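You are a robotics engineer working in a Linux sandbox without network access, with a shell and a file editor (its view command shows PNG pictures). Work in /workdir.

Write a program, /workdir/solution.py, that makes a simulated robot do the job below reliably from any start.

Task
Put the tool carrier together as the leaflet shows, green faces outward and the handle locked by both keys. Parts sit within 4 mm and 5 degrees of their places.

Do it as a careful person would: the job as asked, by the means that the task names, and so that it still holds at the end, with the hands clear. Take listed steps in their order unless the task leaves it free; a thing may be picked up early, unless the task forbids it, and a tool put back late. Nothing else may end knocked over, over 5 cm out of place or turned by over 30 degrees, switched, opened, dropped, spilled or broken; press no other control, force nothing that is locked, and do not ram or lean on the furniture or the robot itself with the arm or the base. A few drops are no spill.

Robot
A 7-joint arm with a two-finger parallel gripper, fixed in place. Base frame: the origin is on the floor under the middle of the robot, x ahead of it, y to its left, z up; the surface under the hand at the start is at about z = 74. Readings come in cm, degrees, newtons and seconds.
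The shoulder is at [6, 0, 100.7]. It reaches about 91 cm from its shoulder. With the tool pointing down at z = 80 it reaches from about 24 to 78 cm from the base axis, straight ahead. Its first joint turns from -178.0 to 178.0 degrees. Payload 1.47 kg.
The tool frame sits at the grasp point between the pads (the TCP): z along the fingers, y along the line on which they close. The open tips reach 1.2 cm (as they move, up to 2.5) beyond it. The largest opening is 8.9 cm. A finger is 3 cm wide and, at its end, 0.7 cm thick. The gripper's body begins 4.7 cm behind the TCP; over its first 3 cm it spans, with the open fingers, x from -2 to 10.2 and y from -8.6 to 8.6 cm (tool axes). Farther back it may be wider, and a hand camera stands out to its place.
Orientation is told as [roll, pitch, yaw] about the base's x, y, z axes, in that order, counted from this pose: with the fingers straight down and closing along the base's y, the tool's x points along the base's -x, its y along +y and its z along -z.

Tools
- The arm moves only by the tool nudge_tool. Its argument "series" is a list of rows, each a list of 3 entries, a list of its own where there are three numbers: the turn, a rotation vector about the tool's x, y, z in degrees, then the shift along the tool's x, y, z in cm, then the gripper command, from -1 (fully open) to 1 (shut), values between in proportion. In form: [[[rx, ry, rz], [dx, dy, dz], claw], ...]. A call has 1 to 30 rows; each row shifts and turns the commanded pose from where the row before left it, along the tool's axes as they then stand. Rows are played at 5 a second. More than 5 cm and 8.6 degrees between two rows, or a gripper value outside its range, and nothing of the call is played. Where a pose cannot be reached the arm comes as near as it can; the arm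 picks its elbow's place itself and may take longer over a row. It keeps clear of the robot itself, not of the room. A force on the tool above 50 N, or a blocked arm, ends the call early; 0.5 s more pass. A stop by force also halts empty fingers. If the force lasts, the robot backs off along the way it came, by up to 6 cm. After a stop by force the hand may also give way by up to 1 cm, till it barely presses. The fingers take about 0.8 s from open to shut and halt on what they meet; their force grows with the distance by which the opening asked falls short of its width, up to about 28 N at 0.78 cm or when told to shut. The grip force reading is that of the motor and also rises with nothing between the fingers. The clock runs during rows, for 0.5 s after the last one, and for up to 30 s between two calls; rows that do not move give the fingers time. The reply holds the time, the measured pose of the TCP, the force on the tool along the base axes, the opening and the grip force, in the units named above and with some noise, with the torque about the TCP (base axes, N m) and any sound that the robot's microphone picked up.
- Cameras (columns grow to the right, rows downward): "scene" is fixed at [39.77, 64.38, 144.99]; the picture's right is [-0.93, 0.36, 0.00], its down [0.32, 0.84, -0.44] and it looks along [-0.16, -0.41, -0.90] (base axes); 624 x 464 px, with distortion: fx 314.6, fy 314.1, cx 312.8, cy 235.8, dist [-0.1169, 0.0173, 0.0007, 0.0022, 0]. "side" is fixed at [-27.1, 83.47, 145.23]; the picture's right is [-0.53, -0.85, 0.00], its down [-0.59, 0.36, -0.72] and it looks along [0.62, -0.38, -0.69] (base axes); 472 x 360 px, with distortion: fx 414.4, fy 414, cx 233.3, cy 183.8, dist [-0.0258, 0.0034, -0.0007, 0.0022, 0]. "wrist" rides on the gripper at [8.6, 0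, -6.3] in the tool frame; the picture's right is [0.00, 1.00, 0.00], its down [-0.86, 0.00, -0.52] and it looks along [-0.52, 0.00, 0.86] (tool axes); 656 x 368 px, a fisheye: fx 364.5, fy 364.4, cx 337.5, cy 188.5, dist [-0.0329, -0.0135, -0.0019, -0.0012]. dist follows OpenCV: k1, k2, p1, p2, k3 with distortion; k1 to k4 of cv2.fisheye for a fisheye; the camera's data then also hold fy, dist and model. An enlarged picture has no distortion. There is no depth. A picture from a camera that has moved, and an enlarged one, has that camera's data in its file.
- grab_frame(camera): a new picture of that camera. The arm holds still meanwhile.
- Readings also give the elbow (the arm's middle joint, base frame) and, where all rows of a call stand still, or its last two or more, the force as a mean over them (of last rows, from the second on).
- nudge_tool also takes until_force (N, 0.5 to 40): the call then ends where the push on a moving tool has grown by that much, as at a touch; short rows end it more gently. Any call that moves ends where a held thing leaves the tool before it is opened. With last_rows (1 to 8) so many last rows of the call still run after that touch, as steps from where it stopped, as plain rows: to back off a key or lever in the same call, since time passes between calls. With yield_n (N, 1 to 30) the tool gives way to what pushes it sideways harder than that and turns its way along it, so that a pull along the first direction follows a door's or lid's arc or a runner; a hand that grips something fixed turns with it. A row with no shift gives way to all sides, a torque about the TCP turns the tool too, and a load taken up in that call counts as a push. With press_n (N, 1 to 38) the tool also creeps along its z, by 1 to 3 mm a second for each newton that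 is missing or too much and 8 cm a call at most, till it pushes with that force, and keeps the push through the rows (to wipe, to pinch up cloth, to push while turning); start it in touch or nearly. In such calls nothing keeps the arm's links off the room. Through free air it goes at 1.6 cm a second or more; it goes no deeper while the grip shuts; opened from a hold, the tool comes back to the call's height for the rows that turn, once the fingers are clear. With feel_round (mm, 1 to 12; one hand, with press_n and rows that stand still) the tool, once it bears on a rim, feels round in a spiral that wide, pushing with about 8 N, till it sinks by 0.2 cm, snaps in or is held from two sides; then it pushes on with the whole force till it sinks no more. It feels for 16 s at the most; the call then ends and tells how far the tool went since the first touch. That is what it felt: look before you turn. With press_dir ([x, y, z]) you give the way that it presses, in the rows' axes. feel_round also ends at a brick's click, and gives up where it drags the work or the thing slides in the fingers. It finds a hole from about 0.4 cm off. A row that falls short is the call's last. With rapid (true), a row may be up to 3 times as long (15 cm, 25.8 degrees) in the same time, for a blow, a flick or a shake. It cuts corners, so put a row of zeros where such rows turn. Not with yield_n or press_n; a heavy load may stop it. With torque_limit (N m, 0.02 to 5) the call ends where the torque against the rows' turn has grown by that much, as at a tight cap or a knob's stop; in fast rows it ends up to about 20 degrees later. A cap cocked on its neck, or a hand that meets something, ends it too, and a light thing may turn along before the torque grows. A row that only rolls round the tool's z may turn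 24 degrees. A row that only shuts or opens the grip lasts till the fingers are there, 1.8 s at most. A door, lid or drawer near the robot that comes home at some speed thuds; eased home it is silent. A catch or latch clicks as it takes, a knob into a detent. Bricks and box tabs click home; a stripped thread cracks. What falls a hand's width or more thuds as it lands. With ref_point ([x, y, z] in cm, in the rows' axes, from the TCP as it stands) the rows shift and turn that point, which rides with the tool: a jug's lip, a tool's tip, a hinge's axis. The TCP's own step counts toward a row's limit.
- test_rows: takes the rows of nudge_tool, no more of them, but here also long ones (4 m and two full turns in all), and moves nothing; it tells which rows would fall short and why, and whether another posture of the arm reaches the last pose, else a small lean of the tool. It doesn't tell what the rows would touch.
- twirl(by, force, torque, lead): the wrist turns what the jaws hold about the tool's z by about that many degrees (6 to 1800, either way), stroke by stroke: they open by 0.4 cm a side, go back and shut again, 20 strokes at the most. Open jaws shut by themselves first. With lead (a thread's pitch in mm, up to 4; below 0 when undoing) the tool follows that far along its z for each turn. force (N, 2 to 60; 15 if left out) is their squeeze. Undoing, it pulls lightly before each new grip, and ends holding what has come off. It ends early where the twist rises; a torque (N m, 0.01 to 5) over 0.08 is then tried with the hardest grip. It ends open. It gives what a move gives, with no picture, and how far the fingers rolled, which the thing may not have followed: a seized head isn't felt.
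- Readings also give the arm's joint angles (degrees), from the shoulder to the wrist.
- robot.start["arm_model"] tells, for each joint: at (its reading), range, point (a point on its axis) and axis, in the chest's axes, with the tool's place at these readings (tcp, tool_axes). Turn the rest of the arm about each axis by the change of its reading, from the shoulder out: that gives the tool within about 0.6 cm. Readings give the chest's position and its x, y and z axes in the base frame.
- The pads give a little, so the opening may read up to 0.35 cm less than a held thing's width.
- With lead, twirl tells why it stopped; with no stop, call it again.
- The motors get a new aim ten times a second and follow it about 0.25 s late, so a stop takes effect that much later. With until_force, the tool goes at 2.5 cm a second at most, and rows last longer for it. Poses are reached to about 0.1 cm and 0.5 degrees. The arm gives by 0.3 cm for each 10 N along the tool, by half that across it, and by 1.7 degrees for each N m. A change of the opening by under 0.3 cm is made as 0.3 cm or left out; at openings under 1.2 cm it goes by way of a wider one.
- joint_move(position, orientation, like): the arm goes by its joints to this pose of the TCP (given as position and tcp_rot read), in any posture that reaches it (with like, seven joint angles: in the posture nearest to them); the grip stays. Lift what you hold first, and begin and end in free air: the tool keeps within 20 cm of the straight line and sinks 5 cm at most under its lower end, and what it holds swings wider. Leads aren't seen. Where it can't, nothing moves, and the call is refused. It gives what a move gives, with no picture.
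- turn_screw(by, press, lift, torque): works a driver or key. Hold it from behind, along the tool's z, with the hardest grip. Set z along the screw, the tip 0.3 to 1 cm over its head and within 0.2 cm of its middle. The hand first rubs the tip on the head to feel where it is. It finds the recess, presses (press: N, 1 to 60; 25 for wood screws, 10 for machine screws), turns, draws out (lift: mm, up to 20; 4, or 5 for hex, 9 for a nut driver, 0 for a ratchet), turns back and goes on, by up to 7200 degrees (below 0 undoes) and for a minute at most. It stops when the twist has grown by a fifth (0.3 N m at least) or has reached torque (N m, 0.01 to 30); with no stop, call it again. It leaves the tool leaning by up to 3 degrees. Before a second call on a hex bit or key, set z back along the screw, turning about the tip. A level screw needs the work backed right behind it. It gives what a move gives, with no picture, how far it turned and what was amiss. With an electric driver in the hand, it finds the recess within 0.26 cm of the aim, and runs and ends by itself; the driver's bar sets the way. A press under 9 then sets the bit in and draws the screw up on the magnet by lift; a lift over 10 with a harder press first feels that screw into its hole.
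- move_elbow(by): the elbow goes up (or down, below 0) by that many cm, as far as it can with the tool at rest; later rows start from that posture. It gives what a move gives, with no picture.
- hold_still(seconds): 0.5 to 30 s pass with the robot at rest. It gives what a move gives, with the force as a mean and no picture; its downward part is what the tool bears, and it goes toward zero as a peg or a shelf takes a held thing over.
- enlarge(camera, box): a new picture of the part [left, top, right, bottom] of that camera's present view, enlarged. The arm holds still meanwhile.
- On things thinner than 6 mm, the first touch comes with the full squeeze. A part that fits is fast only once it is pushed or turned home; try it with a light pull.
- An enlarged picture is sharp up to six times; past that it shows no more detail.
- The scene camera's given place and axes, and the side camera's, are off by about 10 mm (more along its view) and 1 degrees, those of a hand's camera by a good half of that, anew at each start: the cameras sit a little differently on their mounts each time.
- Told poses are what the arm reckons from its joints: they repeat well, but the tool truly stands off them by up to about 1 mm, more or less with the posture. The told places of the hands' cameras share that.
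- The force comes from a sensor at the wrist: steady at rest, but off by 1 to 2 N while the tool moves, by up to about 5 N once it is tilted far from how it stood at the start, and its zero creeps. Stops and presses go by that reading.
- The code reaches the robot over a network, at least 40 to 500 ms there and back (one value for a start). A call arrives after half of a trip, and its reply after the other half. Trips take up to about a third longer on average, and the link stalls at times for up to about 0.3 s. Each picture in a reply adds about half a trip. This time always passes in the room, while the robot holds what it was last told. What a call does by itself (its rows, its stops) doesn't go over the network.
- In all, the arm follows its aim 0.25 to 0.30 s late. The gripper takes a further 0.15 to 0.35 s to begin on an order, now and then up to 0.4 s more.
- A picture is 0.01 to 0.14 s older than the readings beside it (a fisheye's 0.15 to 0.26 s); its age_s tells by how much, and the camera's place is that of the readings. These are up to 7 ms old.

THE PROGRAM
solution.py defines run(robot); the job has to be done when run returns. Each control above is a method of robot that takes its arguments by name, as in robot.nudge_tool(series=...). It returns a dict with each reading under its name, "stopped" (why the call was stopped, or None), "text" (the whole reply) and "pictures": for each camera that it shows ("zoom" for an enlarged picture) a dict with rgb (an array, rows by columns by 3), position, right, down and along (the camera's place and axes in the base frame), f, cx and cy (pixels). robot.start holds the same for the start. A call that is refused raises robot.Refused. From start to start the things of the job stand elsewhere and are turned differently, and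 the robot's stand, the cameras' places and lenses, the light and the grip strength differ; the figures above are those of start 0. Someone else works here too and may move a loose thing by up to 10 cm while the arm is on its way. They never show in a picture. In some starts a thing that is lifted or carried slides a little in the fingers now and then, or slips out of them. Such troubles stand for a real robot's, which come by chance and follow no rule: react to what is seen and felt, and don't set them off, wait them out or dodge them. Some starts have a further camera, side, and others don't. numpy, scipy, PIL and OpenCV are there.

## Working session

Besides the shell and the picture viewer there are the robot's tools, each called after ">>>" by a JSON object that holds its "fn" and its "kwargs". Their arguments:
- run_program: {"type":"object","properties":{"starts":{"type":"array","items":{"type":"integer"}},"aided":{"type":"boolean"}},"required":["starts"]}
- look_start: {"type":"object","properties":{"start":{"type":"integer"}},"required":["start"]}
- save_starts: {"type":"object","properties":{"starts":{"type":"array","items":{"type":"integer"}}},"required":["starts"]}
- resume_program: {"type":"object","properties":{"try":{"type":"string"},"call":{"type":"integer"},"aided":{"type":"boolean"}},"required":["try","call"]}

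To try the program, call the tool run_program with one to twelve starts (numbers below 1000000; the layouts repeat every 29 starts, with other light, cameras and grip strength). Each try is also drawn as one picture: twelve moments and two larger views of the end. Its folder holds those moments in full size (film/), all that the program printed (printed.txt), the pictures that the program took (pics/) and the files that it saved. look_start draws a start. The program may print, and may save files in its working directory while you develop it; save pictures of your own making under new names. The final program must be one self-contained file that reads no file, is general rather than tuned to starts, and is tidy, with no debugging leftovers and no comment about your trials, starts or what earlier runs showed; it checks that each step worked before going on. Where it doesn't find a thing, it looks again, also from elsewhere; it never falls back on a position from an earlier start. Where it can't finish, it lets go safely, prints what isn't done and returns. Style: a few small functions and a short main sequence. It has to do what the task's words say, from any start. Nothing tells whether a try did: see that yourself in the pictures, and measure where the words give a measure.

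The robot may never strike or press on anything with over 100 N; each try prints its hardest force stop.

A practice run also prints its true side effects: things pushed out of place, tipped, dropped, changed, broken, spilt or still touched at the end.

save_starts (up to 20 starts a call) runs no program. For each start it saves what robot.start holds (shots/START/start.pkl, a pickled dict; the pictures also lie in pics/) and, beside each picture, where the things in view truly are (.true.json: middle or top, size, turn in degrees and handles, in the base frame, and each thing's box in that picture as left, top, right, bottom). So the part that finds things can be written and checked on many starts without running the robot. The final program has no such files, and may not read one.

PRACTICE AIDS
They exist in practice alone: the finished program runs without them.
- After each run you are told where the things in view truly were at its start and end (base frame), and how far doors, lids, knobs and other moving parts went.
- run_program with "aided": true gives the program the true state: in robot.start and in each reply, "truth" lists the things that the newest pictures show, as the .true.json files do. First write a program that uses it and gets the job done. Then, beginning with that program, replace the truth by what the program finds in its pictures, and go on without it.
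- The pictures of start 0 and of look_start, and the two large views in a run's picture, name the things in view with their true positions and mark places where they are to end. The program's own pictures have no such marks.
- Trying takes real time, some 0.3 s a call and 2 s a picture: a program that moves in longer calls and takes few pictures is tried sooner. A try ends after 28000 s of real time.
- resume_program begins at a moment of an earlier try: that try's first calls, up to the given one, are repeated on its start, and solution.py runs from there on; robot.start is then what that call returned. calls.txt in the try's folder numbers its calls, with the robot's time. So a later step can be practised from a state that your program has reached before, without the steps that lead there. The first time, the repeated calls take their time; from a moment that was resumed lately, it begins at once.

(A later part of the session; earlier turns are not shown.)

```bash
cd /workdir; cat src/30_arm.py src/15_note.py src/hooks_dev.py
```

```text
# ---------------------------------------------------------------- the arm

def wrist_joint(tool):
    """Where the joint before the last lies: behind the hand and towards the shoulder."""
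    axis = tool[:3, 2]
    behind = tool[:3, 3] - 24.7 * axis
    return behind + 7.6 * unit(np.cross(axis, np.cross(SHOULDER - behind, axis)))


def spare_reach(tool):
    """How much farther the arm could stretch, or fold, with the tool at this pose."""
    wrist = wrist_joint(tool) - SHOULDER
    return min(64.9 - norm(wrist), norm(wrist[:2]) - 16, norm(tool[:2, 3] - SHOULDER[:2]) - 21)


def polar(tool):
    """Bearing, radius, height, roll of the last joint and lean of a tool pose."""
    offset = tool[:3, 3] - SHOULDER
    bearing = heading(offset)
    axis = (turn(z=-bearing) @ tool)[:3, 2]
    lean = unit(np.cross([0, 0, -1], axis)) * np.degrees(np.arccos(np.clip(-axis[2], -1, 1)))
    roll = heading((turn(*-lean) @ turn(z=-bearing) @ tool)[:3, 0])
    return np.array([bearing, norm(offset[:2]), tool[2, 3], roll, *lean[:2]])


def unpolar(v):
    return around(*v[:3]) @ turn(*v[4:]) @ turn(z=v[3] + 180) @ DOWN


def aimed(spot, roll, pitch, height):
    """The tool pose at which the camera looks at a spot from this far above it."""
    tool = turn(z=heading(spot - SHOULDER) + roll + 180) @ DOWN @ turn(y=pitch)
    camera = tool @ CAMERA
    return shift(*(spot - camera[:3, 3] + camera[:3, 2] * height / camera[2, 2])) @ tool


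def line(start, goal, step=3.5):
    """Poses on the straight way to goal, a row apart."""
    distance, angle = gap(start, goal)
    n = max(1, int(np.ceil(max(distance / step, angle / min(8.0, 4 * step)))))
    v = untwist(inv(start) @ goal)
    return [start @ twist(v * k / n) for k in range(1, n + 1)]


def sweep(start, goal):
    """Poses on a straight way that turns the tool so that the last joint stays in its range."""
    a, b = polar(start), polar(goal)

    def between(t):
        offset = start[:3, 3] * (1 - t) + goal[:3, 3] * t - SHOULDER
        return unpolar([heading(offset), max(norm(offset[:2]), min(a[1], b[1], 42)), *(a + (b - a) * t)[2:]])

    steps = np.array([gap(between(k / 8), between((k + 1) / 8)) for k in range(8)])
    n = max(1, int(np.ceil(8 * (steps / [4.0, 7.5]).max())))
    return [between(k / n) for k in range(1, n + 1)]


class Arm:
    """Plays poses as rows and keeps the latest readings."""

    def __init__(self, robot):
        self.robot = robot
        self.width = FULL_OPEN
        self.read(robot.start)
        self.aim = self.pose

    def read(self, reply):
        self.reply = reply
        lean = Rotation.from_euler("xyz", reply["tcp_rot"], degrees=True).as_rotvec(degrees=True)
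        self.pose = shift(*reply["position"]) @ turn(*lean) @ DOWN
        self.opening = reply["opening"]
        self.force = np.array(reply["ft_force"])
        return reply["stopped"]

    def play(self, poses, width=None, rest=1, **guard):
        """Runs through the poses; gives the reason if the robot stopped early."""
        self.width = self.width if width is None else width
        claw = float(np.clip(1 - 2 * self.width / FULL_OPEN, -1, 1))
        poses = [self.aim] + list(poses)
        steps = [untwist(inv(a) @ b) for a, b in zip(poses, poses[1:])] + [np.zeros(6)] * rest
        rows = [[v[3:].tolist(), v[:3].tolist(), claw] for v in steps]
        for k in range(0, len(rows), 30):
            stopped = self.read(self.robot.nudge_tool(series=rows[k:k + 30], **guard))
            if stopped:
                break
        # The motors leave out the very smallest steps; asking for these again would only make them hunt.
        way, spin = untwist(inv(self.pose) @ poses[-1]).reshape(2, 3)
        self.aim = self.pose @ shift(*unit(way) * min(norm(way) / 2, 0.04)) @ turn(*unit(spin) * min(norm(spin), 0.28))
        return stopped

    def go(self, goal, step=3.5, **options):
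        stopped = self.play(line(self.pose, goal, step), **options)
        note("   go", untwist(inv(goal) @ self.pose), self.force, stopped and stopped[:60] or "")
        return stopped

    def jaws(self, width):
        self.play([], width)

    def raise_elbow(self):
        """Brings the elbow back to the top if it has drifted to one side. The hand must be well clear of things."""
        if abs(self.reply["joint angles"][2]) > 30:
            bearing, _, _, roll = polar(self.pose)[:4]
            with suppress(self.robot.Refused):
                self.read(self.robot.joint_move(position=self.reply["position"], orientation=self.reply["tcp_rot"],
                                                like=[bearing, 20, 0, 90, 0, 70, -roll]))
                self.aim = self.pose
            note("   elbow", self.reply["joint angles"])

    def picture(self, width):
        """The middle of the wrist camera's view, this many pixels wide and free of distortion."""
        box = [337 - width // 2, 0, 337 + width // 2, 368]
        return self.robot.enlarge(camera="wrist", box=box)["pictures"]["zoom"]


LOG = []


def note(*a):
    LOG.append(" ".join(np.array2string(x, precision=2, suppress_small=True) if isinstance(x, np.ndarray) else
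                        "%.2f" % x if isinstance(x, (float, np.floating)) else str(x) for x in a).replace("np.float64", ""))


import pickle, time, traceback, os
SHAPES = dict(END=END, SLAT=SLAT, SIDE=SIDE, DIVIDER=DIVIDER, HOLDER=HOLDER, BAR=BAR, KEY=KEY, STAND=STAND)
class Enough(Exception): pass
class Counted:
    def __init__(s, robot): s.r, s.calls, s.pics, s.start, s.log, s.Refused, s.truth = robot, 0, 0, robot.start, [], robot.Refused, []
    def __getattr__(s, k):
        def f(**a):
            rep = getattr(s.r, k)(**a); s.calls += 1
            s.log.append((k, a, {x: y for x, y in rep.items() if x != 'pictures'}))
            if rep.get('truth'): s.truth = rep['truth']
            if rep.get('stopped'): note('   STOP', s.calls, rep['stopped'][:90])
            if 'sound' in rep['text'] or 'hear' in rep['text']: note('   SOUND', s.calls, rep['text'][-200:])
            return rep
        return f
def dump(bench):
    ix = lambda p: None if p is None else bench.parts.index(p)
    return dict(mount=bench.mount, parts=[(p.name, [k for k, v in SHAPES.items() if v is p.shape][0], p.pose) for p in bench.parts],
                built=[ix(p) for p in bench.built], site=bench.site, held=ix(bench.held), in_hand=bench.in_hand, grip=bench.grip and tuple(bench.grip),
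                taken_from=bench.taken_from, as_taken=bench.as_taken, width=bench.arm.width, calls=bench.arm.robot.calls, tool=bench.arm.pose)
def load(bench, d):
    bench.parts = [Part(n, SHAPES[k], T) for n, k, T in d['parts']]
    bench.built = [bench.parts[k] for k in d['built']]
    bench.held = None if d['held'] is None else bench.parts[d['held']]
    for k in ('mount', 'site', 'in_hand', 'clutter', 'bare', 'grip', 'taken_from', 'as_taken'): setattr(bench, k, d.get(k))
    bench.grip = Grip(*bench.grip) if isinstance(bench.grip, tuple) else None
    bench.arm.width = d['width']; bench.arm.robot.calls = d['calls'] - 1
N, LAST = [0, 0, 0, 0], []
def pack(v): return dict(jpg=cv2.imencode('.jpg', v.rgb, [1, 97, cv2.IMWRITE_JPEG_SAMPLING_FACTOR, 0x111111])[1], f=v.focus, c=v.centre, told=v.told, opening=v.opening)
def keep_view(bench, v): LAST[:] = LAST[-1:] + [(v, dump(bench))]
def keep_tour(bench, views):
    N[1] += 1; note('tour', N[1], 'call', bench.arm.robot.calls)
    pickle.dump(dict(dump(bench), views=[pack(v) for v in views]), open('tour%d.pkl' % N[1], 'wb'))
def flush(): open('log.txt', 'w').write('\n'.join(LOG) + '\n')
def snapshot(bench, what):
    v, pre = LAST[-1]; N[0] += 1
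    LOG[-1] += ' #%d' % N[0]
    truth = bench.arm.robot.truth
    if what == 'measure' and truth:
        h = bench.held; t = min(truth, key=lambda t: norm(h.middle() - t['centre']))
        c = h.cloud(); R = turn(z=heading(bench.arm.pose[:, 1]) - 90)[:3, :3]
        note('   truth', t['name'], (t['centre'] - h.middle()) @ R, 'tilt', t['tilt'], 'z', np.array(t['foot_top_z']) - [c[:, 2].min(), c[:, 2].max()])
    flush()
    pickle.dump(dict(dump(bench), what=what, pre=pre, truth=truth, other=pack(LAST[0][0]) if what == 'inspect' else None, **pack(v)), open('snap%03d.pkl' % N[0], 'wb'))
def note_inspect(bench, views, before):
    for k, (p, b) in enumerate(zip(bench.built, before)):
        place = carrier_frame(bench) @ STEPS[k][1]
        off = min((untwist(inv(place) @ p.pose @ f) for f in (SAME, REVERSED)), key=lambda v: abs(v[5]))
        note('  inspect' if k == len(before) - 1 else '   also', p.name, likeness(p, views, bench.parts), 'moved', untwist(inv(b) @ p.pose), 'off', off)
def save(bench, tag=None):
    tag = tag or len(bench.built)
    if not os.path.exists('state%s.pkl' % tag): pickle.dump(dict(dump(bench), clutter=bench.clutter, bare=bench.bare), open('state%s.pkl' % tag, 'wb'))
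    note('== state', tag, 'call', bench.arm.robot.calls, 'time', bench.arm.reply['time'], 'cpu', round(time.process_time()))
    if tag == UNTIL: raise Enough()
def troubled(bench, trouble):
    N[2] += 1; note('TROUBLE', len(bench.built), str(trouble)[:80]); save(bench, 'T%d' % N[2]); flush()
    if N[2] >= MAX_TROUBLES: raise Enough()
real_travel, DROPPED = Bench.travel, []
def dropping_travel(bench, goal, width=None):
    part, arm = bench.held, bench.arm
    if part and part.name in DROPS and part.name not in DROPPED and upright(bench.taken_from):
        DROPPED.append(part.name)
        poses = [p for leg in route(arm.pose, goal, arm.opening, bench.points(), part) for p in leg + [leg[-1]] * 2]
        k = np.random.default_rng().integers(0, max(1, min(24, int(DROP_SHARE * len(poses)) - 3)))
        poses = [arm.aim] + poses[:k + 4]
        steps = [untwist(inv(a) @ b) for a, b in zip(poses, poses[1:])]
        claw = 1 - 2 * (bench.grip.thickness + 0.4) / FULL_OPEN
        arm.read(arm.robot.nudge_tool(series=[[v[3:].tolist(), v[:3].tolist(), 1.0 if i < k else float(claw)] for i, v in enumerate(steps)]))
        arm.aim = arm.pose; arm.jaws(bench.grip.thickness + 1); arm.go(shift(z=3) @ arm.pose); arm.jaws(0)
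        note('DEVDROP', part.name, k, arm.pose[:3, 3]); bench.moved()
    real_travel(bench, goal, width)
Bench.travel = dropping_travel
real_stock, real_run = take_stock, run
def take_stock(bench, stagger):
    global RESUME
    stagger += bool(RESUME) or N[3] > 0; N[3] += bool(RESUME)
    if RESUME:
        import glob
        f = min(glob.glob('/workdir/runs/%s/state%s.pkl' % RESUME), key=lambda f: sum(gap(pickle.load(open(f, 'rb'))['tool'], bench.arm.pose)))
        note('resume', f); load(bench, pickle.load(open(f, 'rb'))); RESUME = None
        if 'stateT' not in f: return
        free_hand(bench)
    real_stock(bench, stagger)
def run(robot):
    robot = Counted(robot)
    try: real_run(robot)
    except Enough: pass
    except Exception:
        note(traceback.format_exc()[-900:]); print(LOG[-1][-150:])
    flush(); pickle.dump(robot.log, open('calls.pkl', 'wb'))
```

```bash
cd /workdir; cat src/40_see.py
```

```text
# ---------------------------------------------------------------- seeing

ON_TABLE = np.array([1, 1, 0.02, 0.05, 0.05, 5.0])
HALF_VIEW = 29.0
CELL = 0.4
GRID = np.stack(np.meshgrid(np.arange(288) * CELL - 20, np.arange(400) * CELL - 60, indexing="ij"), -1)


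def ramp(x, low, high):
    return np.clip((x - low) / (high - low), 0, 1)


def sample(image, pixels):
    """The image's values at the pixels; 0 outside of it."""
    flat = pixels.reshape(-1, 2).astype(np.float32)
    grid = np.resize(flat, (len(flat) // 1024 + 1, 1024, 2))
    values = cv2.remap(image, grid, None, cv2.INTER_LINEAR).reshape(-1, *image.shape[2:])
    return values[:len(flat)].reshape(*pixels.shape[:-1], *image.shape[2:])


class View:
    """A wrist picture with the camera's pose."""

    def __init__(self, picture, opening, mount):
        self.rgb, self.focus = picture["rgb"], picture["f"]
        self.centre = np.array([picture["cx"], picture["cy"]])
        axes = Rotation.from_matrix(np.stack([picture[k] for k in ("right", "down", "along")], 1))
        self.told = shift(*picture["position"]) @ turn(*axes.as_rotvec(degrees=True))
        self.tool = self.told @ inv(CAMERA)
        self.opening = opening
        rays = (np.indices(self.rgb.shape[:2])[::-1].transpose(1, 2, 0) - self.centre) / self.focus
        self.framed = abs(unit(rays)[..., 1] * np.arctan(norm(rays, axis=2))) < np.radians(HALF_VIEW)
        self.smooth = cv2.GaussianBlur(np.sqrt(self.rgb.astype(np.float32)), (0, 0), 0.7)
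        self.set_mount(mount)
        self.colours = self.colour_maps()

    def set_mount(self, mount):
        self.pose = self.told @ mount
        self.clear = self.framed.astype(np.float32)
        self.blank(gripper(round(self.opening, 1)).pieces[:8], self.tool, 0.1)

    def blank(self, pieces, pose, margin):
        """Leaves out what these convex pieces cover."""
        for piece in pieces:
            grown = piece + margin * np.sign(piece - piece.mean(0))
            outline = np.clip(self.pixels(apply(pose, grown)), -5000, 5000).astype(np.int32)
            cv2.fillConvexPoly(self.clear, cv2.convexHull(outline), 0)

    def pixels(self, points):
        seen = apply(inv(self.pose), points)
        return seen[..., :2] / np.maximum(seen[..., 2:], 0.1) * self.focus + self.centre

    def colour_maps(self):
        """How much each pixel looks like wood, green paint, red wood, or any colour but grey."""
        r, g, b = np.log(self.smooth.transpose(2, 0, 1) ** 2 + 4)
        red, yellow = r - g, g - b
        grey = (np.hypot(red, yellow) < 0.25) & (self.clear > 0)
        if grey.mean() > 0.05:
            red, yellow = red - np.median(red[grey]), yellow - np.median(yellow[grey])
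        tint = ramp(np.hypot(red, yellow), 0.15, 0.33)
        hue = np.degrees(np.arctan2(yellow, red))
        wood = ramp(hue, 42, 52) * ramp(hue, 115, 100)
        green = ramp(hue % 360, 100, 115) * ramp(hue % 360, 230, 200)
        return np.dstack([wood, green, ramp(hue, 58, 48) * ramp(hue, 10, 25), np.ones_like(hue)]) * tint[..., None]

    def unhidden(self, points, parts):
        """Which points lie in the picture, behind neither a finger nor a part."""
        pixels = self.pixels(points)
        shown = (sample(self.clear, pixels) > 0.99) & (abs(pixels - 327.5).max(1) < 322)
        for part in parts:
            outline = self.pixels(apply(part.pose, part.shape.corners))
            near = shown & (pixels > outline.min(0)).all(1) & (pixels < outline.max(0)).all(1)
            if near.any():
                back = inv(part.pose)
                shown[near] = ~part.shape.hides(apply(back, points[near]), apply(back, self.pose[:3, 3]))
        return shown


class Trace:
    """The edges that a part should show in a view, and the contrast found across them."""

    def __init__(self, part, view, others, reach):
        index = np.arange(0, len(part.shape.edges), int(np.clip(norm(part.middle() - view.pose[:3, 3]) / 9, 1, 4)))
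        rows = part.shape.edges[index]
        sight = unit(apply(inv(part.pose), view.pose[:3, 3]) - rows[:, 0])
        facing = np.einsum("nkj,nj->nk", rows[:, 2:], sight)
        rim = facing.prod(1) < 0
        flatness = abs((rows[:, 2] * rows[:, 3]).sum(1))
        keep = (facing.max(1) > 0) & (rim | (flatness < 0.75)) & (norm(np.cross(rows[:, 1], sight), axis=1) > 0.25)
        keep[keep] = view.unhidden(apply(part.pose, rows[keep, 0]), [part] + [p for p in others if p is not part])
        rows, sight, self.rim, sharp = rows[keep], sight[keep], rim[keep], flatness[keep] < 0.5
        self.index, self.count = index[keep], len(rows)
        if not self.count:
            return
        out = unit(np.cross(rows[:, 1], sight))
        out *= np.sign((out * (rows[:, 2] + rows[:, 3])).sum(1, keepdims=True) + 1e-9)
        cut = abs(np.einsum("nkj,nj->nk", rows[:, 2:], out)).min(1) * part.shape.bevel * self.rim * sharp
        points = rows[:, 0] - cut[:, None] * out
        self.pixels = view.pixels(apply(part.pose, points))
        way = unit(view.pixels(apply(part.pose, points + 0.01 * rows[:, 1])) - self.pixels)
        self.across = across = way[:, ::-1] * [1, -1]
        self.part, self.view, self.points = part, view, apply(part.pose, points)
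        seen = apply(inv(view.pose), self.points)
        self.scale = view.focus / seen[:, 2]
        pull = np.c_[across, -(across * seen[:, :2]).sum(1) / seen[:, 2]] * self.scale[:, None]
        self.pull = pull @ view.pose[:3, :3].T
        self.reach = np.maximum(reach * self.scale, 2.5)
        self.offsets = np.arange(-np.ceil(self.reach.max()) - 2, np.ceil(self.reach.max()) + 2.1)
        strip = self.pixels[:, None] + across[:, None] * self.offsets[:, None]
        slope = np.gradient(sum(sample(view.smooth, strip + k * way[:, None]) for k in (-2, 0, 2)) / 3, axis=1)
        self.contrast = norm(slope - 0.55 * slope.mean(2, keepdims=True), axis=2)
        self.contrast *= abs(strip - 327.5).max(2) < 324

    def slopes(self, frame):
        """How many pixels each edge point moves as the part shifts and turns in this frame."""
        pull = self.pull @ frame[:3, :3]
        return np.c_[pull, np.radians(np.cross(apply(inv(frame), self.points), pull))]

    def support(self, frame, moves):
        """For each small move of the part, how much contrast its edges would lie on."""
        wide = ndimage.maximum_filter1d(self.contrast, 1 + 2 * int(np.median(self.reach) / 12 + 0.5), axis=1)
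        index = np.clip(np.rint(self.slopes(frame) @ moves.T - self.offsets[0]), 0, len(self.offsets) - 1).astype(int)
        return (0.5 + 0.5 * self.rim) @ np.take_along_axis(ramp(wide, 0.05, 0.4), index, 1)

    def nearest(self):
        """Distance in pixels to the likeliest edge in the picture, and its weight."""
        before, here, after = self.contrast[:, :-2], self.contrast[:, 1:-1], self.contrast[:, 2:]
        far = abs(self.offsets[1:-1]) / self.reach[:, None]
        score = np.minimum(here, 0.8) * np.exp(-1.4 * far ** 2) * ((here >= before) & (here > after) & (far <= 1))
        best = np.arange(self.count), score.argmax(1)
        bend = np.minimum(before[best] - 2 * here[best] + after[best], -1e-6)
        offset = self.offsets[1:-1][best[1]] + np.clip(0.5 * (before[best] - after[best]) / bend, -0.5, 0.5)
        return offset, ramp(here[best], 0.06, 0.3) * (score[best] > 0) * (0.4 + 0.6 * self.rim)

    def hits(self):
        """How well each point lies on an edge in the picture."""
        offset, weight = self.nearest()
        return weight * (abs(offset) < 0.8 + 0.05 * self.scale)


def traces(part, views, others, reach):
    return [t for t in (Trace(part, view, others, reach) for view in views) if t.count > 5]


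def displace(parts, frame, move):
    for part in parts:
        part.pose = frame @ twist(move) @ inv(frame) @ part.pose


def snap(parts, frame, spans, views, others):
    """Moves parts together to the best of a grid of poses; spans gives the range of each freedom of the frame."""
    moves = np.array(list(product(*[np.linspace(-s, s, 17) if s else [0] for s in spans])))
    reach = max(spans[:3]) + np.radians(max(spans[3:])) * parts[0].shape.size.max() / 2
    support = sum(t.support(frame, moves) for part in parts for t in traces(part, views, others, reach))
    displace(parts, frame, moves[np.argmax(support - 1e-6 * norm(moves, axis=1))])


def weights(trace, offset, weight):
    noise = 0.4 + 0.025 * trace.scale
    return weight / (1 + (offset / np.maximum(trace.reach / 4, noise)) ** 2) / noise ** 2 / 10


def settle(groups, views, others, reaches=(0.3, 0.18, 0.12)):
    """Fits poses to the edges nearby. A group holds parts that move as one, a frame, and the slack in that frame."""
    slack = np.concatenate([group[2] for group in groups])
    moved = np.zeros(len(slack))
    for reach in reaches:
        found = [(np.hstack([t.slopes(frame) * (part in parts) for parts, frame, _ in groups]), t, *t.nearest())
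                 for part in {p for group in groups for p in group[0]} for t in traces(part, views, others, reach)]
        move = np.zeros(len(slack))
        for _ in range(4):
            stiffness, force = np.diag(slack ** -2.0), -moved / slack ** 2
            for slopes, trace, offset, weight in found:
                weighted = slopes.T * weights(trace, offset - slopes @ move, weight)
                stiffness, force = stiffness + weighted @ slopes, force + weighted @ offset
            move = np.linalg.solve(stiffness, force)
        moved += move
        for (parts, frame, _), v in zip(groups, move.reshape(-1, 6)):
            displace(parts, frame, v)


def evidence(parts, views, others):
    """For each edge point in view: where it lies across its edge, how well it is borne out, and how much it counts."""
    return {(k, t.view, i): row for k, part in enumerate(parts) for t in traces(part, views, others, 0.2)
            for i, *row in zip(t.index, t.pixels, t.across, t.hits(), 0.4 + 0.6 * t.rim)}


def refit(parts, frame, slack, spans, views, others, drift=0.0, margin=15):
    """Fits parts that move as one. A farther pose, sought about the drift, must beat the near one by so many edge points."""
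    moved = [part.at(shift(z=drift) @ part.pose) for part in parts]
    scene = [part for part in others if part not in parts] + moved
    for share in (1, 0.3):
        snap(moved, frame, np.multiply(spans, share), views, scene)
    settle([(moved, frame, np.maximum(slack, np.divide(spans, 3)))], views, scene, (0.18, 0.12, 0.12))
    settle([(parts, frame, slack)], views, others)
    here, there = evidence(parts, views, others), evidence(moved, views, scene)
    alike = {p for p in here.keys() & there.keys() if abs((here[p][0] - there[p][0]) @ here[p][1]) < 2}
    (near, a), (far, b) = (np.sum([rows[p][2:] for p in rows.keys() - alike] + [[4, 8]], 0) for rows in (here, there))
    note("   refit", parts[0].name, near, a, far, b, untwist(inv(frame) @ moved[0].pose @ inv(parts[0].pose) @ frame), "TAKEN" * int((far / b - near / a) * min(a, b) > margin))
    if (far / b - near / a) * min(a, b) > margin:
        for part, copy in zip(parts, moved):
            part.pose = copy.pose


def likeness(part, views, others):
    """From 0 to 1: how well the pictures show the part's edges and, where there is no glare, its colours."""
    points, hues = apply(part.pose, part.shape.skin[:, 0]), []
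    for view in views:
        shown = view.unhidden(points, [part] + [p for p in others if p is not part])
        pixels = view.pixels(points[shown])
        colours = sample(view.colours, pixels)[np.arange(shown.sum()), part.shape.skin_colours[shown]]
        hues += list(np.maximum(colours, 0.7 * (sample(view.smooth, pixels).max(1) > 15)))
    edges = traces(part, views, others, 0.2)
    share = sum(t.hits().sum() for t in edges) / (30 + sum((0.4 + 0.6 * t.rim).sum() for t in edges))
    return share * min(1.0, 1.5 * np.mean(hues + [0.0]))


@lru_cache(24)
def top_map(views, height):
    """Seen from above at this height: where all views show which colour, their lines, and how many see it."""
    points = np.dstack([GRID, np.full(GRID.shape[:2], TABLE + height)]).astype(np.float32)
    colours, lines, count = np.zeros((*GRID.shape[:2], 4), np.float32), 0, 0
    least = np.full((2, *GRID.shape[:2]), 2, np.float32)
    for view in views:
        pixels = view.pixels(points)
        shown = sample(view.clear, pixels) > 0.99
        here = sample(view.colours, pixels) * shown[..., None]
        along_x, along_y = np.gradient(sample(view.smooth, pixels), axis=(0, 1))
        doubled = -((along_x + 1j * along_y) ** 2).sum(2)
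        lines = lines + shown * doubled / (abs(doubled) + 0.5)
        colours, count = colours + here, count + shown
        tint = np.where(shown, here[..., ANY], 2)
        least = np.minimum(least, [tint, np.maximum(least[0], tint)])
    filled = np.where(count > 2, 0.6 * least[0] + 0.4 * least[1], np.where(count > 0, least[0], 0.5))
    return filled[..., None] * colours / np.maximum(colours[..., ANY:], 0.5), lines / np.maximum(count, 2), count


def stencils(shape, rest, views):
    """Pairs of a map from above and of weighted points that should lie on it where the shape is."""
    steps = np.arange(-36, 37) * CELL
    for height in (0.7, 5.5, 10.5):
        points = np.stack(np.meshgrid(steps, steps, [height], indexing="ij"), -1).reshape(-1, 3)
        cut = np.any([shape.distances(apply(inv(rest), points + [0, 0, z])).min(1) < 0 for z in (0, 1)], 0)
        if cut.sum() > 20:
            ring = abs(ndimage.distance_transform_edt(~cut.reshape(len(steps), -1)).ravel() * CELL - 1.1) < 0.5
            colours = top_map(views, height)[0]
            tinted = np.minimum(colours[..., sorted(set(shape.colours))].sum(2), colours[..., ANY])
            yield tinted, points, 0.2 * (cut / cut.sum() - ring / ring.sum())
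    points, ways = apply(rest, shape.edges[::4, 0]), shape.edges[::4, 1] @ rest[:3, :3].T
    heights = np.round(points[:, 2] / 0.35) * 0.35
    weights = (abs(ways[:, 2]) < 0.15) * np.where(heights > 0.1, 1, 0.5)
    for height in sorted(set(heights), key=lambda h: -weights[heights == h].sum())[:4]:
        yield (top_map(views, height)[1], points,
               weights * (heights == height) / weights.sum() * (ways[:, 0] - 1j * ways[:, 1]) ** 2)


def likely_poses(shape, rest, views, allowed):
    """The poses on the table at which the shape matches the maps from above, the best first."""
    yaws = np.arange(0, 360 if shape in LOPSIDED or not upright(rest) else 180, 3)
    size = GRID.shape[:2]
    sheets = [(fft.fft2(image.astype(np.complex64)), points[weights != 0], weights[weights != 0])
              for image, points, weights in stencils(shape, rest, views)]
    scores = []
    for yaw in yaws:
        total = 0
        for spectrum, points, weights in sheets:
            kernel = np.zeros(size, np.complex64)
            phase = np.exp(-2j * np.radians(yaw)) if np.iscomplexobj(weights) else 1
            np.add.at(kernel, tuple(np.rint(-apply(turn(z=yaw), points)[:, :2] / CELL).astype(int).T), weights * phase)
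            total = total + spectrum * fft.fft2(kernel)
        scores.append(fft.ifft2(total).real * allowed)
    scores = np.array(scores)
    peaks = np.argwhere((scores == ndimage.maximum_filter(scores, 5, mode="wrap")) & (scores > 0.4 * scores.max()))
    peaks = sorted(peaks, key=lambda p: -scores[tuple(p)])[:200]
    return [shift(*GRID[i, j], TABLE) @ turn(z=yaws[k]) @ rest for k, i, j in peaks]


def facing_views(part, views, count=5):
    """The views that show most of the part, nearest their middle."""
    points = part.cloud()[::10]
    return sorted(views, key=lambda v: norm(v.pixels(part.middle()) - v.centre) / v.focus
                  - 2 * v.unhidden(points, []).mean())[:count]


def rate(shape, rest, count, views, known, allowed):
    """Rows of likeness and part for the likeliest poses of a shape that lies like this, apart from the known parts."""
    rated, sure = [], []
    for pose in likely_poses(shape, rest, views, allowed):
        part = Part(NAMES[shape], shape, pose)
        if len(sure) == count or len(rated) > 10 * count or any(overlap(part, other, 0.15) for other in known + sure):
            continue
        near = facing_views(part, views)
        snap([part], pose @ inv(rest), [0.8, 0.8, 0, 0, 0, 50 / shape.size.max()], near, known + sure)
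        settle([([part], pose @ inv(rest), ON_TABLE)], near, known + sure)
        rated.append((likeness(part, near, known + sure), part))
        if rated[-1][0] > 0.72 and not any(overlap(part, other) for other in known + sure):
            sure.append(part)
    note("detect", NAMES[shape], upward(rest), [round(r[0], 2) for r in rated])
    return rated


def detect(shape, rotations, count, views, known, allowed):
    """Up to count parts of this shape, lying in one of these ways, that the views show."""
    rated = [row for rotation in rotations for row in rate(shape, resting(shape, rotation), count, views, known, allowed)]
    found = []
    for score, part in sorted(rated, key=lambda r: -r[0]):
        if score > 0.55 and len(found) < count and not any(overlap(part, other) for other in known + found):
            found.append(part)
    return found


def right_way_round(part, views, others):
    """The part as it was found or with top and bottom swapped, which only its notches tell apart."""
    middle, near = shift(*part.shape.middle), facing_views(part, views, 7)
    ways = [part.at(part.pose @ middle @ T @ inv(middle)) for T in (SAME, turn(y=180))]
    for way in ways:
        settle([([way], shift(*way.middle()), ON_TABLE)], near, others)
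    note("  ways", [round(likeness(way, near, others), 2) for way in ways])
    return max(ways, key=lambda way: likeness(way, near, others))


def overlap(a, b, share=0.03):
    inside = b.shape.distances(apply(inv(b.pose), a.cloud())).min(1) < -0.05
    return inside.mean() > share or norm(a.middle() - b.middle()) < 1.5


def matched_rays(views):
    """Pairs of views, and of directions in their cameras, that show the same spot."""
    sift, spots, pairs = cv2.SIFT_create(1500, contrastThreshold=0.02), [], []
    for view in views:
        mask = cv2.erode(view.clear.astype(np.uint8), np.ones((41, 41), np.uint8))
        points, marks = sift.detectAndCompute(cv2.cvtColor(view.rgb, cv2.COLOR_RGB2GRAY), mask)
        pixels = np.reshape([p.pt for p in points], (-1, 2)) - 0.25
        spots.append((unit(np.c_[(pixels - view.centre) / view.focus, np.ones(len(pixels))]), marks))
    for (i, (a, marks_a)), (j, (b, marks_b)) in combinations(enumerate(spots), 2):
        if len(a) > 2 and len(b) > 2 and 5 < norm(views[i].pose[:3, 3] - views[j].pose[:3, 3]) < 55:
            pairs += [(i, j, a[m.queryIdx], b[m.trainIdx]) for m, second in cv2.BFMatcher().knnMatch(marks_a, marks_b, 2)
                      if m.distance < 0.7 * second.distance]
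    return [np.array(column) for column in zip(*pairs)]


def triangulate(views, mount, i, j, a, b):
    """The spots where matched rays meet, and by what angle they miss each other."""
    poses = np.array([view.told @ mount for view in views])
    a, b = np.einsum("nij,nj->ni", poses[i, :3, :3], a), np.einsum("nij,nj->ni", poses[j, :3, :3], b)
    base, normal = poses[j, :3, 3] - poses[i, :3, 3], np.cross(a, b)
    depth = (np.cross(base, b) * normal).sum(1) / (normal ** 2).sum(1)
    miss = (base * normal).sum(1) / np.hypot(norm(np.cross(base, a), axis=1), norm(np.cross(base, b), axis=1))
    return poses[i, :3, 3] + depth[:, None] * a, np.degrees(miss)


def mount_from_spots(views):
    """How the camera sits on the hand, from spots seen twice; also those spots."""
    rays, mount = matched_rays(views), np.zeros(6)
    for scale in (1.0, 0.3, 0.08):
        def misses(v):
            return np.r_[triangulate(views, twist(v), *rays)[1], 0.05 * v]
        mount = least_squares(misses, mount, loss="cauchy", f_scale=scale).x
    spots, miss = triangulate(views, twist(mount), *rays)
    return twist(mount), spots[abs(miss) < 0.12]


def mount_from_edges(views, parts, mount):
    """Refines the camera's seat together with the poses of the parts on the table."""
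    for reach in (0.3, 0.2, 0.15, 0.12):
        size = 6 + 6 * len(parts)
        stiffness, force = np.diag(np.r_[[4.0] * 6, np.tile(ON_TABLE ** -2.0 * [1, 1, 100, 100, 100, 1], len(parts))]), np.zeros(size)
        for k, part in enumerate(parts):
            index = np.r_[:6, 6 + 6 * k:12 + 6 * k]
            for trace in traces(part, views, parts, reach):
                offset, weight = trace.nearest()
                slopes = np.c_[-trace.slopes(trace.view.pose), trace.slopes(shift(*part.middle()))]
                weighted = slopes.T * weights(trace, offset, weight)
                stiffness[np.ix_(index, index)] += weighted @ slopes
                force[index] += weighted @ offset
        moves = np.linalg.solve(stiffness, force).reshape(-1, 6)
        mount = mount @ twist(moves[0])
        for view in views:
            view.set_mount(mount)
        for part, move in zip(parts, moves[1:]):
            displace([part], shift(*part.middle()), move)
    return mount


def surroundings(views, parts, spots):
    """Points on the things that are not of the kit, and how far each cell lies inside the bare table."""
    seen, tinted = 0, 0
    for view in views:
        for part in parts:
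            view.blank(part.shape.pieces, part.pose, 0.4)
        pixels = view.pixels(np.dstack([GRID, np.full(GRID.shape[:2], TABLE)]))
        shown = sample(view.clear, pixels) > 0.99
        seen, tinted = seen + shown, tinted + shown * sample(view.colours[..., ANY], pixels)
    top_map.cache_clear()
    colours, _, count = top_map(views, 1.4)
    low = ndimage.binary_opening((colours[..., ANY] > 0.6) & (count > 1), np.ones((2, 2)))
    low = GRID[low & ~ndimage.binary_erosion(low, iterations=2) & (norm(GRID - SHOULDER[:2], axis=2) < 85)]
    low = thinned(np.c_[low, np.full(len(low), TABLE + 2.0)], 0.8)
    for side in parts:
        # Light from the sides tints the table next to them.
        low = low[(SIDE.distances(apply(inv(side.pose), low)).min(1) > 4.5) | (side.shape is not SIDE)]
    spots = thinned(spots[(spots[:, 2] > TABLE + 3) & (spots[:, 2] < TABLE + 32)], 0.7)
    spots = spots[cKDTree(clouds(parts)).query(spots)[0] > 2]
    spots = spots[cKDTree(spots).query(spots, 3)[0][:, 2] < 6]
    spread = np.array([(x, y, z) for x, y in ((2, 0), (-2, 0), (0, 2), (0, -2)) for z in range(2, -30, -2)])
    tall = (spots[:, None] + spread).reshape(-1, 3)
    tall = thinned(tall[tall[:, 2] > TABLE], 2.0)
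    bare = (tinted < 0.4 * seen) & (distance_map(tall) > 4) | (distance_map(clouds(parts)) < 1.5)
    bare = ndimage.binary_closing(bare, np.ones((3, 3)))
    return np.vstack([low, tall]), ndimage.distance_transform_edt(bare & (norm(GRID - SHOULDER[:2], axis=2) > 24)) * CELL


def thinned(points, spacing):
    return points[np.unique(np.floor(points / spacing), axis=0, return_index=True)[1]]


def confirmed(part, views, others):
    """Fits a part's pose on its level, and tells whether the views show it there."""
    near = facing_views(part, views)
    settle([([part], shift(*part.middle()), ON_TABLE)], near, others)
    note("  confirm", part.name, likeness(part, near, others))
    return likeness(part, near, others) > 0.5


def stand_contents(stand):
    return [Part(NAMES[shape], shape, stand.pose @ seat) for shape, seat in IN_STAND]


def find_kit(views, parts, fallen):
    """Adds to the known parts those of the kit that the views show; if asked, fallen ones too."""
    radius = norm(GRID - SHOULDER[:2], axis=2)
    allowed = (top_map(views, 0.7)[2] > 1) & (radius > 24) & (radius < 88)

    def missing(shape):
        return KIT[shape] - sum(part.shape is shape for part in parts)

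    for shape in KIT:
        if missing(shape) and shape is STAND:
            for full in detect(FULL_STAND, [SAME], 1, views, parts, allowed):
                parts += [Part("stand", STAND, full.pose)] + stand_contents(full)
        seats = [p for stand in parts if stand.shape is STAND for p in stand_contents(stand) if p.shape is shape]
        parts += [p for p in seats if missing(shape) and not any(gap(p.pose, q.pose)[0] < 1 for q in parts if q.shape is shape)
                  and confirmed(p, views, parts)][:missing(shape)]
        if missing(shape) and shape is not STAND:
            rotations = [SAME] * (shape is not KEY) + FALLEN[shape] * fallen
            parts += [right_way_round(part, views, parts) if fallen and shape in (SIDE, DIVIDER, HOLDER) else part
                      for part in detect(shape, rotations, missing(shape), views, parts, allowed)]
    return parts
```

```bash
cd /workdir; cat src/50_plan.py
```

```text
# ---------------------------------------------------------------- planning

ROOM = 0.3

# The leaflet's steps: the part, and its place in the carrier's frame.
STEPS = ([("end", shift(9.3 * s) @ turn(z=90 * s)) for s in (-1, 1)]
         + [("slat", shift(0, y, 1.2)) for y in (0, -3.0, 3.0)]
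         + [("side", shift(0, -5.235)), ("side", shift(0, 5.235) @ REVERSED)]
         + [("divider", shift(x, 0, 2.6) @ turn(z=90)) for x in (-3.4, 3.4)]
         + [("bit holder", shift(0, 0, 5.2)), ("handle bar", shift(0, 0, 11.7))]
         + [("key", shift(x, 0, 10.65) @ turn(z=90)) for x in (-10.46, 10.46)])

# Per shape: its thickness, the height of the finger tips on it, and the offsets and pitches to choose from.
GRIPS = {END: (1.4, 11.0, [0], [0, 10, 20, 30, 40, -10, -20]),
         SLAT: (3.0, 0.3, [-4.65], [-11]),
         SIDE: (1.2, 2.9, [0, 1, -1, 5.5, -5.5], [10, 0, 20, 30, -10]),
         DIVIDER: (0.8, 1.65, [-2.0, -2.4, 2.0, 2.4], [25, 30, 35, -25, -30]),
         HOLDER: (2.4, 0.25, [-0.8, -0.5, -1.2], [10, 5, 15, 20]),
         BAR: (1.8, 0.25, [-2.7], [40, 45, 30, 20, 10, 0]),
         KEY: (0.8, 4.5, [0], [0, 8, -8])}
# How far along its length a fallen part is gripped.
TURNING_SPOT = {END: 11.5, DIVIDER: 2.9, KEY: 4.4}
# How far the bar is from its place when it sets out, and when it balances in the first end.
SLIDE, BALANCE = 23.6, 9.3

# A way to take a part: the tool's pose in the part's frame, how the fingers come down, and how the place is turned.
Grip = namedtuple("Grip", "cost pose thickness opening lean flip")


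def standing_grips(shape, tips):
    """Rows of a cost, a tool pose in the part's frame and the thickness between the fingers."""
    width, low, offsets, pitches = GRIPS[shape]
    for offset, pitch, flip in product(offsets, pitches, (SAME, REVERSED)):
        height = (tips or low) + 1.55 * abs(np.sin(np.radians(pitch)))
        yield (0.02 * abs(offset - offsets[0]) + (0.03 if shape is BAR else 0.004) * abs(pitch - pitches[0]),
               shift(z=height) @ flip @ DOWN @ shift(offset) @ turn(y=pitch) @ shift(z=-tip_depth(width)), width)


def turning_grips(shape, flat, long, pitches):
    """The same for a part that lies with the axis flat up; the hand leans towards the axis long."""
    frame = np.eye(4)
    frame[:3, :3] = np.c_[long, np.cross(flat, long), flat]
    points, spot = apply(inv(frame), shape.edges[:, 0]), TURNING_SPOT.get(shape, 0)
    low = points[abs(points[:, 0] - spot) < 3, 2].min() + (GRIPS[shape][1] if flat[2] else 0.17)
    for pitch, flip in product(pitches, (SAME, REVERSED)):
        corner = 1.55 * np.sin(np.radians(pitch))
        tips = shift(spot - corner, 0, low + abs(corner)) @ turn(y=pitch) @ flip @ DOWN
        x, _, z = apply(inv(tips), points).T
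        across = points[(abs(x) < 1.55) & (z < 0), 1]
        width = np.ptp(across)
        yield (0.015 * abs(pitch - pitches[0]),
               frame @ shift(y=across.min() + width / 2) @ tips @ shift(z=-tip_depth(width)), width)


def grips(shape, pose, place, tips=None):
    """The grips by which a part can go from lying as at pose to lying as at place."""
    before, after = upward(pose), upward(place)
    if before @ after == 0:
        return list(turning_grips(shape, *((after, before) if before[0] else (before, after)), (45, 35, 55, 25)))
    if upright(pose):
        return list(standing_grips(shape, tips))
    return list(turning_grips(shape, before, np.eye(3)[2 * (shape in (END, KEY))], (0, 15, -15, 30, -30)))


def by_tail(grip):
    """The bar's second grip: farther back, where it stays outside of the end, and deeper."""
    return shift(9.2 * np.sign(grip[0, 3]), 0, -0.35 - 1.55 * abs(grip[2, 0])) @ grip


def clearance(solid, pose, points):
    near = points[abs(points - apply(pose, solid.middle)).max(1) < solid.size.max() / 2 + 6]
    return solid.distances(apply(inv(pose), near)).min(initial=5.0)


def hand_room(tool, width, points):
    """How far the hand and the wrist stay from the points, and the camera from the table."""
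    wrist = norm(points - wrist_joint(tool), axis=1).min(initial=11.0) - 6
    camera = (tool @ CAMERA)[2, 3] - TABLE - 3
    return min(wrist, camera, clearance(gripper(round(width, 1)), tool, points))


def strain(tool, width, points, wanted):
    """0 for a tool pose with all the room it wants; 10 or more for one that will not do."""
    spare = spare_reach(tool)
    if spare < 0.4 or abs(polar(tool)[3]) > 166:
        return 20.0
    room = hand_room(tool, width, points)
    return 10.0 * (room < 0.08) + max(0, 1 - room / wanted) + 0.3 * max(0, 1 - spare / 4)


def leaned(tool, angle):
    return shift(z=0.03 * abs(angle)) @ tool @ shift(z=1) @ turn(x=angle) @ shift(z=-1)


def best_grip(part, place, points, tips=None):
    """The grip that suits both ends of a move best."""
    options = []
    for cost, grip, width in grips(part.shape, part.pose, place, tips):
        leans = (0, 4, -4, 8, -8) if spare_reach(part.pose @ grip) < 1 else (0,)
        taking = min((strain(leaned(part.pose @ grip, lean), width + extra, points, 2.0) + 0.1 * (2 - extra)
                      + 0.05 * abs(lean), min(width + extra, FULL_OPEN), lean) for extra in (2.0, 0.9) for lean in leans)
        tools = [grip]
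        if part.shape is BAR and place[2, 3] > TABLE + 5 and upright(place):
            tools = [shift(SLIDE * np.sign(grip[0, 3])) @ grip, by_tail(grip)]
        for flip in (SAME, REVERSED) if upright(place) and part.shape not in LOPSIDED else (SAME,):
            putting = sum(strain(place @ flip @ tool, width + 0.5, points, 0.7) for tool in tools)
            options.append(Grip(cost + taking[0] + putting, grip, width, *taking[1:], flip))
    return min(options, key=lambda option: option.cost)


def within_reach(tool):
    """The pose, drawn towards the shoulder as far as the arm needs it."""
    inward = shift(*0.5 * unit((SHOULDER - tool[:3, 3]) * [1, 1, 0]))
    while spare_reach(tool) < 0.4 and polar(tool)[1] > 45:
        tool = inward @ tool
    return tool


def route(start, goal, width, points, held=None):
    """Legs that go up, round and down, as low as is safe."""
    options = []
    for rise in range(0, 30, 3):
        height = max(start[2, 3], goal[2, 3]) + rise
        a, b = (within_reach(shift(z=height - T[2, 3]) @ T) for T in (start, goal))
        legs = [line(start, a), sweep(a, b), line(b, goal)]
        room = min(hand_room(tool, width, points) for tool in legs[1])
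        if held:
            hanging = inv(start) @ shift(z=-2) @ held.pose
            room = min([room] + [clearance(held.shape, tool @ hanging, points) for tool in legs[1]])
        options.append((min(room, 1.5) - 0.01 * rise, legs))
        if room > 1.5:
            break
    return max(options, key=lambda option: option[0])[1]


def distance_map(points):
    """How far each cell of the table lies from the nearest point."""
    cells = np.rint((points[:, :2] - GRID[0, 0]) / CELL).astype(int)
    free = np.ones(GRID.shape[:2], bool)
    free[tuple(cells[((cells >= 0) & (cells < free.shape)).all(1)].T)] = False
    return ndimage.distance_transform_edt(free) * CELL


def table_spots(length, width):
    """Poses all over the table in front of the arm, and the cells that a rectangle covers at each."""
    poses = np.array([around(bearing, radius, TABLE) @ turn(z=yaw) for radius in np.arange(32, 64, 1.5)
                      for bearing in np.arange(-50, 95, 85 / radius) for yaw in range(0, 180, 10)])
    area = np.array(list(product(np.linspace(-0.5, 0.5, 13) * length, np.linspace(-0.5, 0.5, 8) * width, [0], [1])))
    cells = np.rint(((poses[:, :2] @ area.T).transpose(0, 2, 1) - GRID[0, 0]) / CELL).astype(np.int16)
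    return poses, (cells[..., 0], cells[..., 1])


def spread_out(poses, cost, count):
    """The numbers of the cheapest poses that are not much alike."""
    cost, chosen = cost.copy(), []
    for _ in range(count):
        k = cost.argmin()
        chosen.append(k)
        turned = np.degrees(np.arccos(np.clip(abs(poses[:, :2, 0] @ poses[k, :2, 0]), 0, 1)))
        cost[norm(poses[:, :2, 3] - poses[k, :2, 3], axis=1) + turned / 5 < 5.5] = np.inf
    return chosen


def clouds(parts, *more):
    return np.vstack([part.cloud() for part in parts] + list(more))


def end_order(site, parts, clutter):
    """The cost of the best way to stand the ends up at the site, which end goes first, and the site turned to suit."""
    options = []
    for ends, flip in product(permutations([p for p in parts if p.shape is END]), (SAME, REVERSED)):
        rest = [p for p in parts if p.shape is not END]
        first, second = (end.at(site @ flip @ place) for end, (_, place) in zip(ends, STEPS))
        cost = 10 * (clearance(END, first.pose, ends[1].cloud()) < 1)
        cost += best_grip(ends[0], first.pose, clouds(rest + [ends[1]], clutter)).cost
        cost += best_grip(ends[1], second.pose, clouds(rest + [first], clutter)).cost
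        options.append((cost, ends[0], site @ flip))
    return min(options, key=lambda option: option[0])


def later_cost(site, parts, clutter):
    """How awkward the remaining parts are to fetch once the ends stand at the site."""
    ends = [Part("end", END, site @ place) for _, place in STEPS[:2]]
    cost = 0
    for part in parts:
        places = [place for name, place in STEPS if name == part.name]
        if places and part.shape is not END:
            others = [p for p in parts if p is not part and p.shape is not END and ORDER[p.name] >= ORDER[part.name]]
            cost += min(best_grip(part, site @ place, clouds(ends + others, clutter)).cost for place in places[:1])
    return cost


ORDER = {name: k for k, (name, _) in enumerate(STEPS + [("stand", None)])}


def in_the_way(site, parts):
    """The parts that lie on the table where the carrier is to stand."""
    return [p for p in parts if p.shape in (SLAT, HOLDER, SIDE, BAR) and p.pose[2, 3] < TABLE + 0.4
            and (abs(apply(inv(site), p.cloud())[:, :2]) < [12.2, 7.6]).all(1).any()]


def choose_site(parts, clutter, bare):
    """Where to build: on bare table, with room round it and for the bar, and few parts to clear away."""
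    poses, cells = table_spots(22.8, 13.6)
    fixed = distance_map(clouds([p for p in parts if p.shape not in (END, SLAT, HOLDER)]))[cells].min(1)
    edge = bare[cells].min(1)
    cost = 100.0 * (np.minimum(fixed, edge) < 1.2) + 2 * ramp(fixed, 6, 1) + 1.5 * ramp(edge, 5, 1)
    for part in parts:
        if part.shape in (SLAT, HOLDER):
            apart = distance_map(part.cloud())[cells].min(1)
            cost += np.where(apart < 1.2, 2.0, ramp(apart, 4, 1))
    outward = poses[:, :2, 3] - SHOULDER[:2]
    cost += 0.03 * abs(norm(outward, axis=1) - 48) + 4 * ramp(abs((unit(outward) * poses[:, :2, 0]).sum(1)), 0.4, 1)
    options = []
    for k in spread_out(poses, cost, 8):
        if not options or cost[k] + 5 < min(option[0] for option in options):
            left = [p for p in parts if p not in in_the_way(poses[k], parts)]
            options.append((cost[k] + later_cost(poses[k], left, clutter), poses[k], left))
            note("site", cost[k], options[-1][0], poses[k][:2, 3], heading(poses[k][:, 0]), len(parts) - len(left))
    ranked = [(total, *end_order(site, left, clutter)) for total, site, left in sorted(options, key=lambda o: o[0])[:3]]
    note("ends", [(round(r[0], 1), round(r[1], 1)) for r in ranked])
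    return min(ranked, key=lambda r: r[0] + r[1])[2:]


def next_rests(part):
    """Rows of a cost and a way to put a part down: a fallen one a quarter turn nearer to upright, or else as it lies."""
    if upright(part.pose) or upward(part.pose)[0]:
        return [(0, SAME)]
    turned = {KEY: [], END: [SAME]}.get(part.shape, ON_END)
    return [(0, T) for T in turned] + [(5, max(FALLEN[part.shape] + [turn(x=180)], key=lambda T: T[2, :3] @ part.pose[2, :3]))]


def choose_parking(part, site, parts, clutter, bare):
    """A free spot for a part, at which the hand can put it down and take it again for its next move."""
    others = [p for p in parts if p is not part]
    carrier = apply(site, np.array(list(product(range(-12, 13), range(-7, 8), range(0, 16, 3))), float))
    free, points = np.minimum(distance_map(clouds(others, carrier)), bare - 1), clouds(others, clutter, carrier)
    options = []
    for extra, rotation in next_rests(part):
        rest = resting(part.shape, rotation)
        size = np.ptp(apply(rest, part.shape.corners), axis=0)
        poses, cells = table_spots(*size[:2])
        cost = extra + 10 * ramp(free[cells].min(1), 5 + size[2] / 4, 0) + 0.04 * norm(poses[:, :3, 3] - part.middle(), axis=1)
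        onward = SAME if upright(rest) or upward(rest)[0] or part.shape in (END, KEY) else ON_END[0]
        for k, flip in product(spread_out(poses, cost, 10), (SAME, REVERSED)[:2 - (upright(rest) and part.shape not in LOPSIDED)]):
            place = poses[k] @ flip @ rest
            again = min(c + strain(place @ grip, width + 2, points, 2.0) for c, grip, width in grips(part.shape, place, onward))
            options.append((cost[k] + again + best_grip(part, place, points).cost, place))
    note("parking", min(o[0] for o in options), len(options))
    return min(options, key=lambda option: option[0])[1]
```

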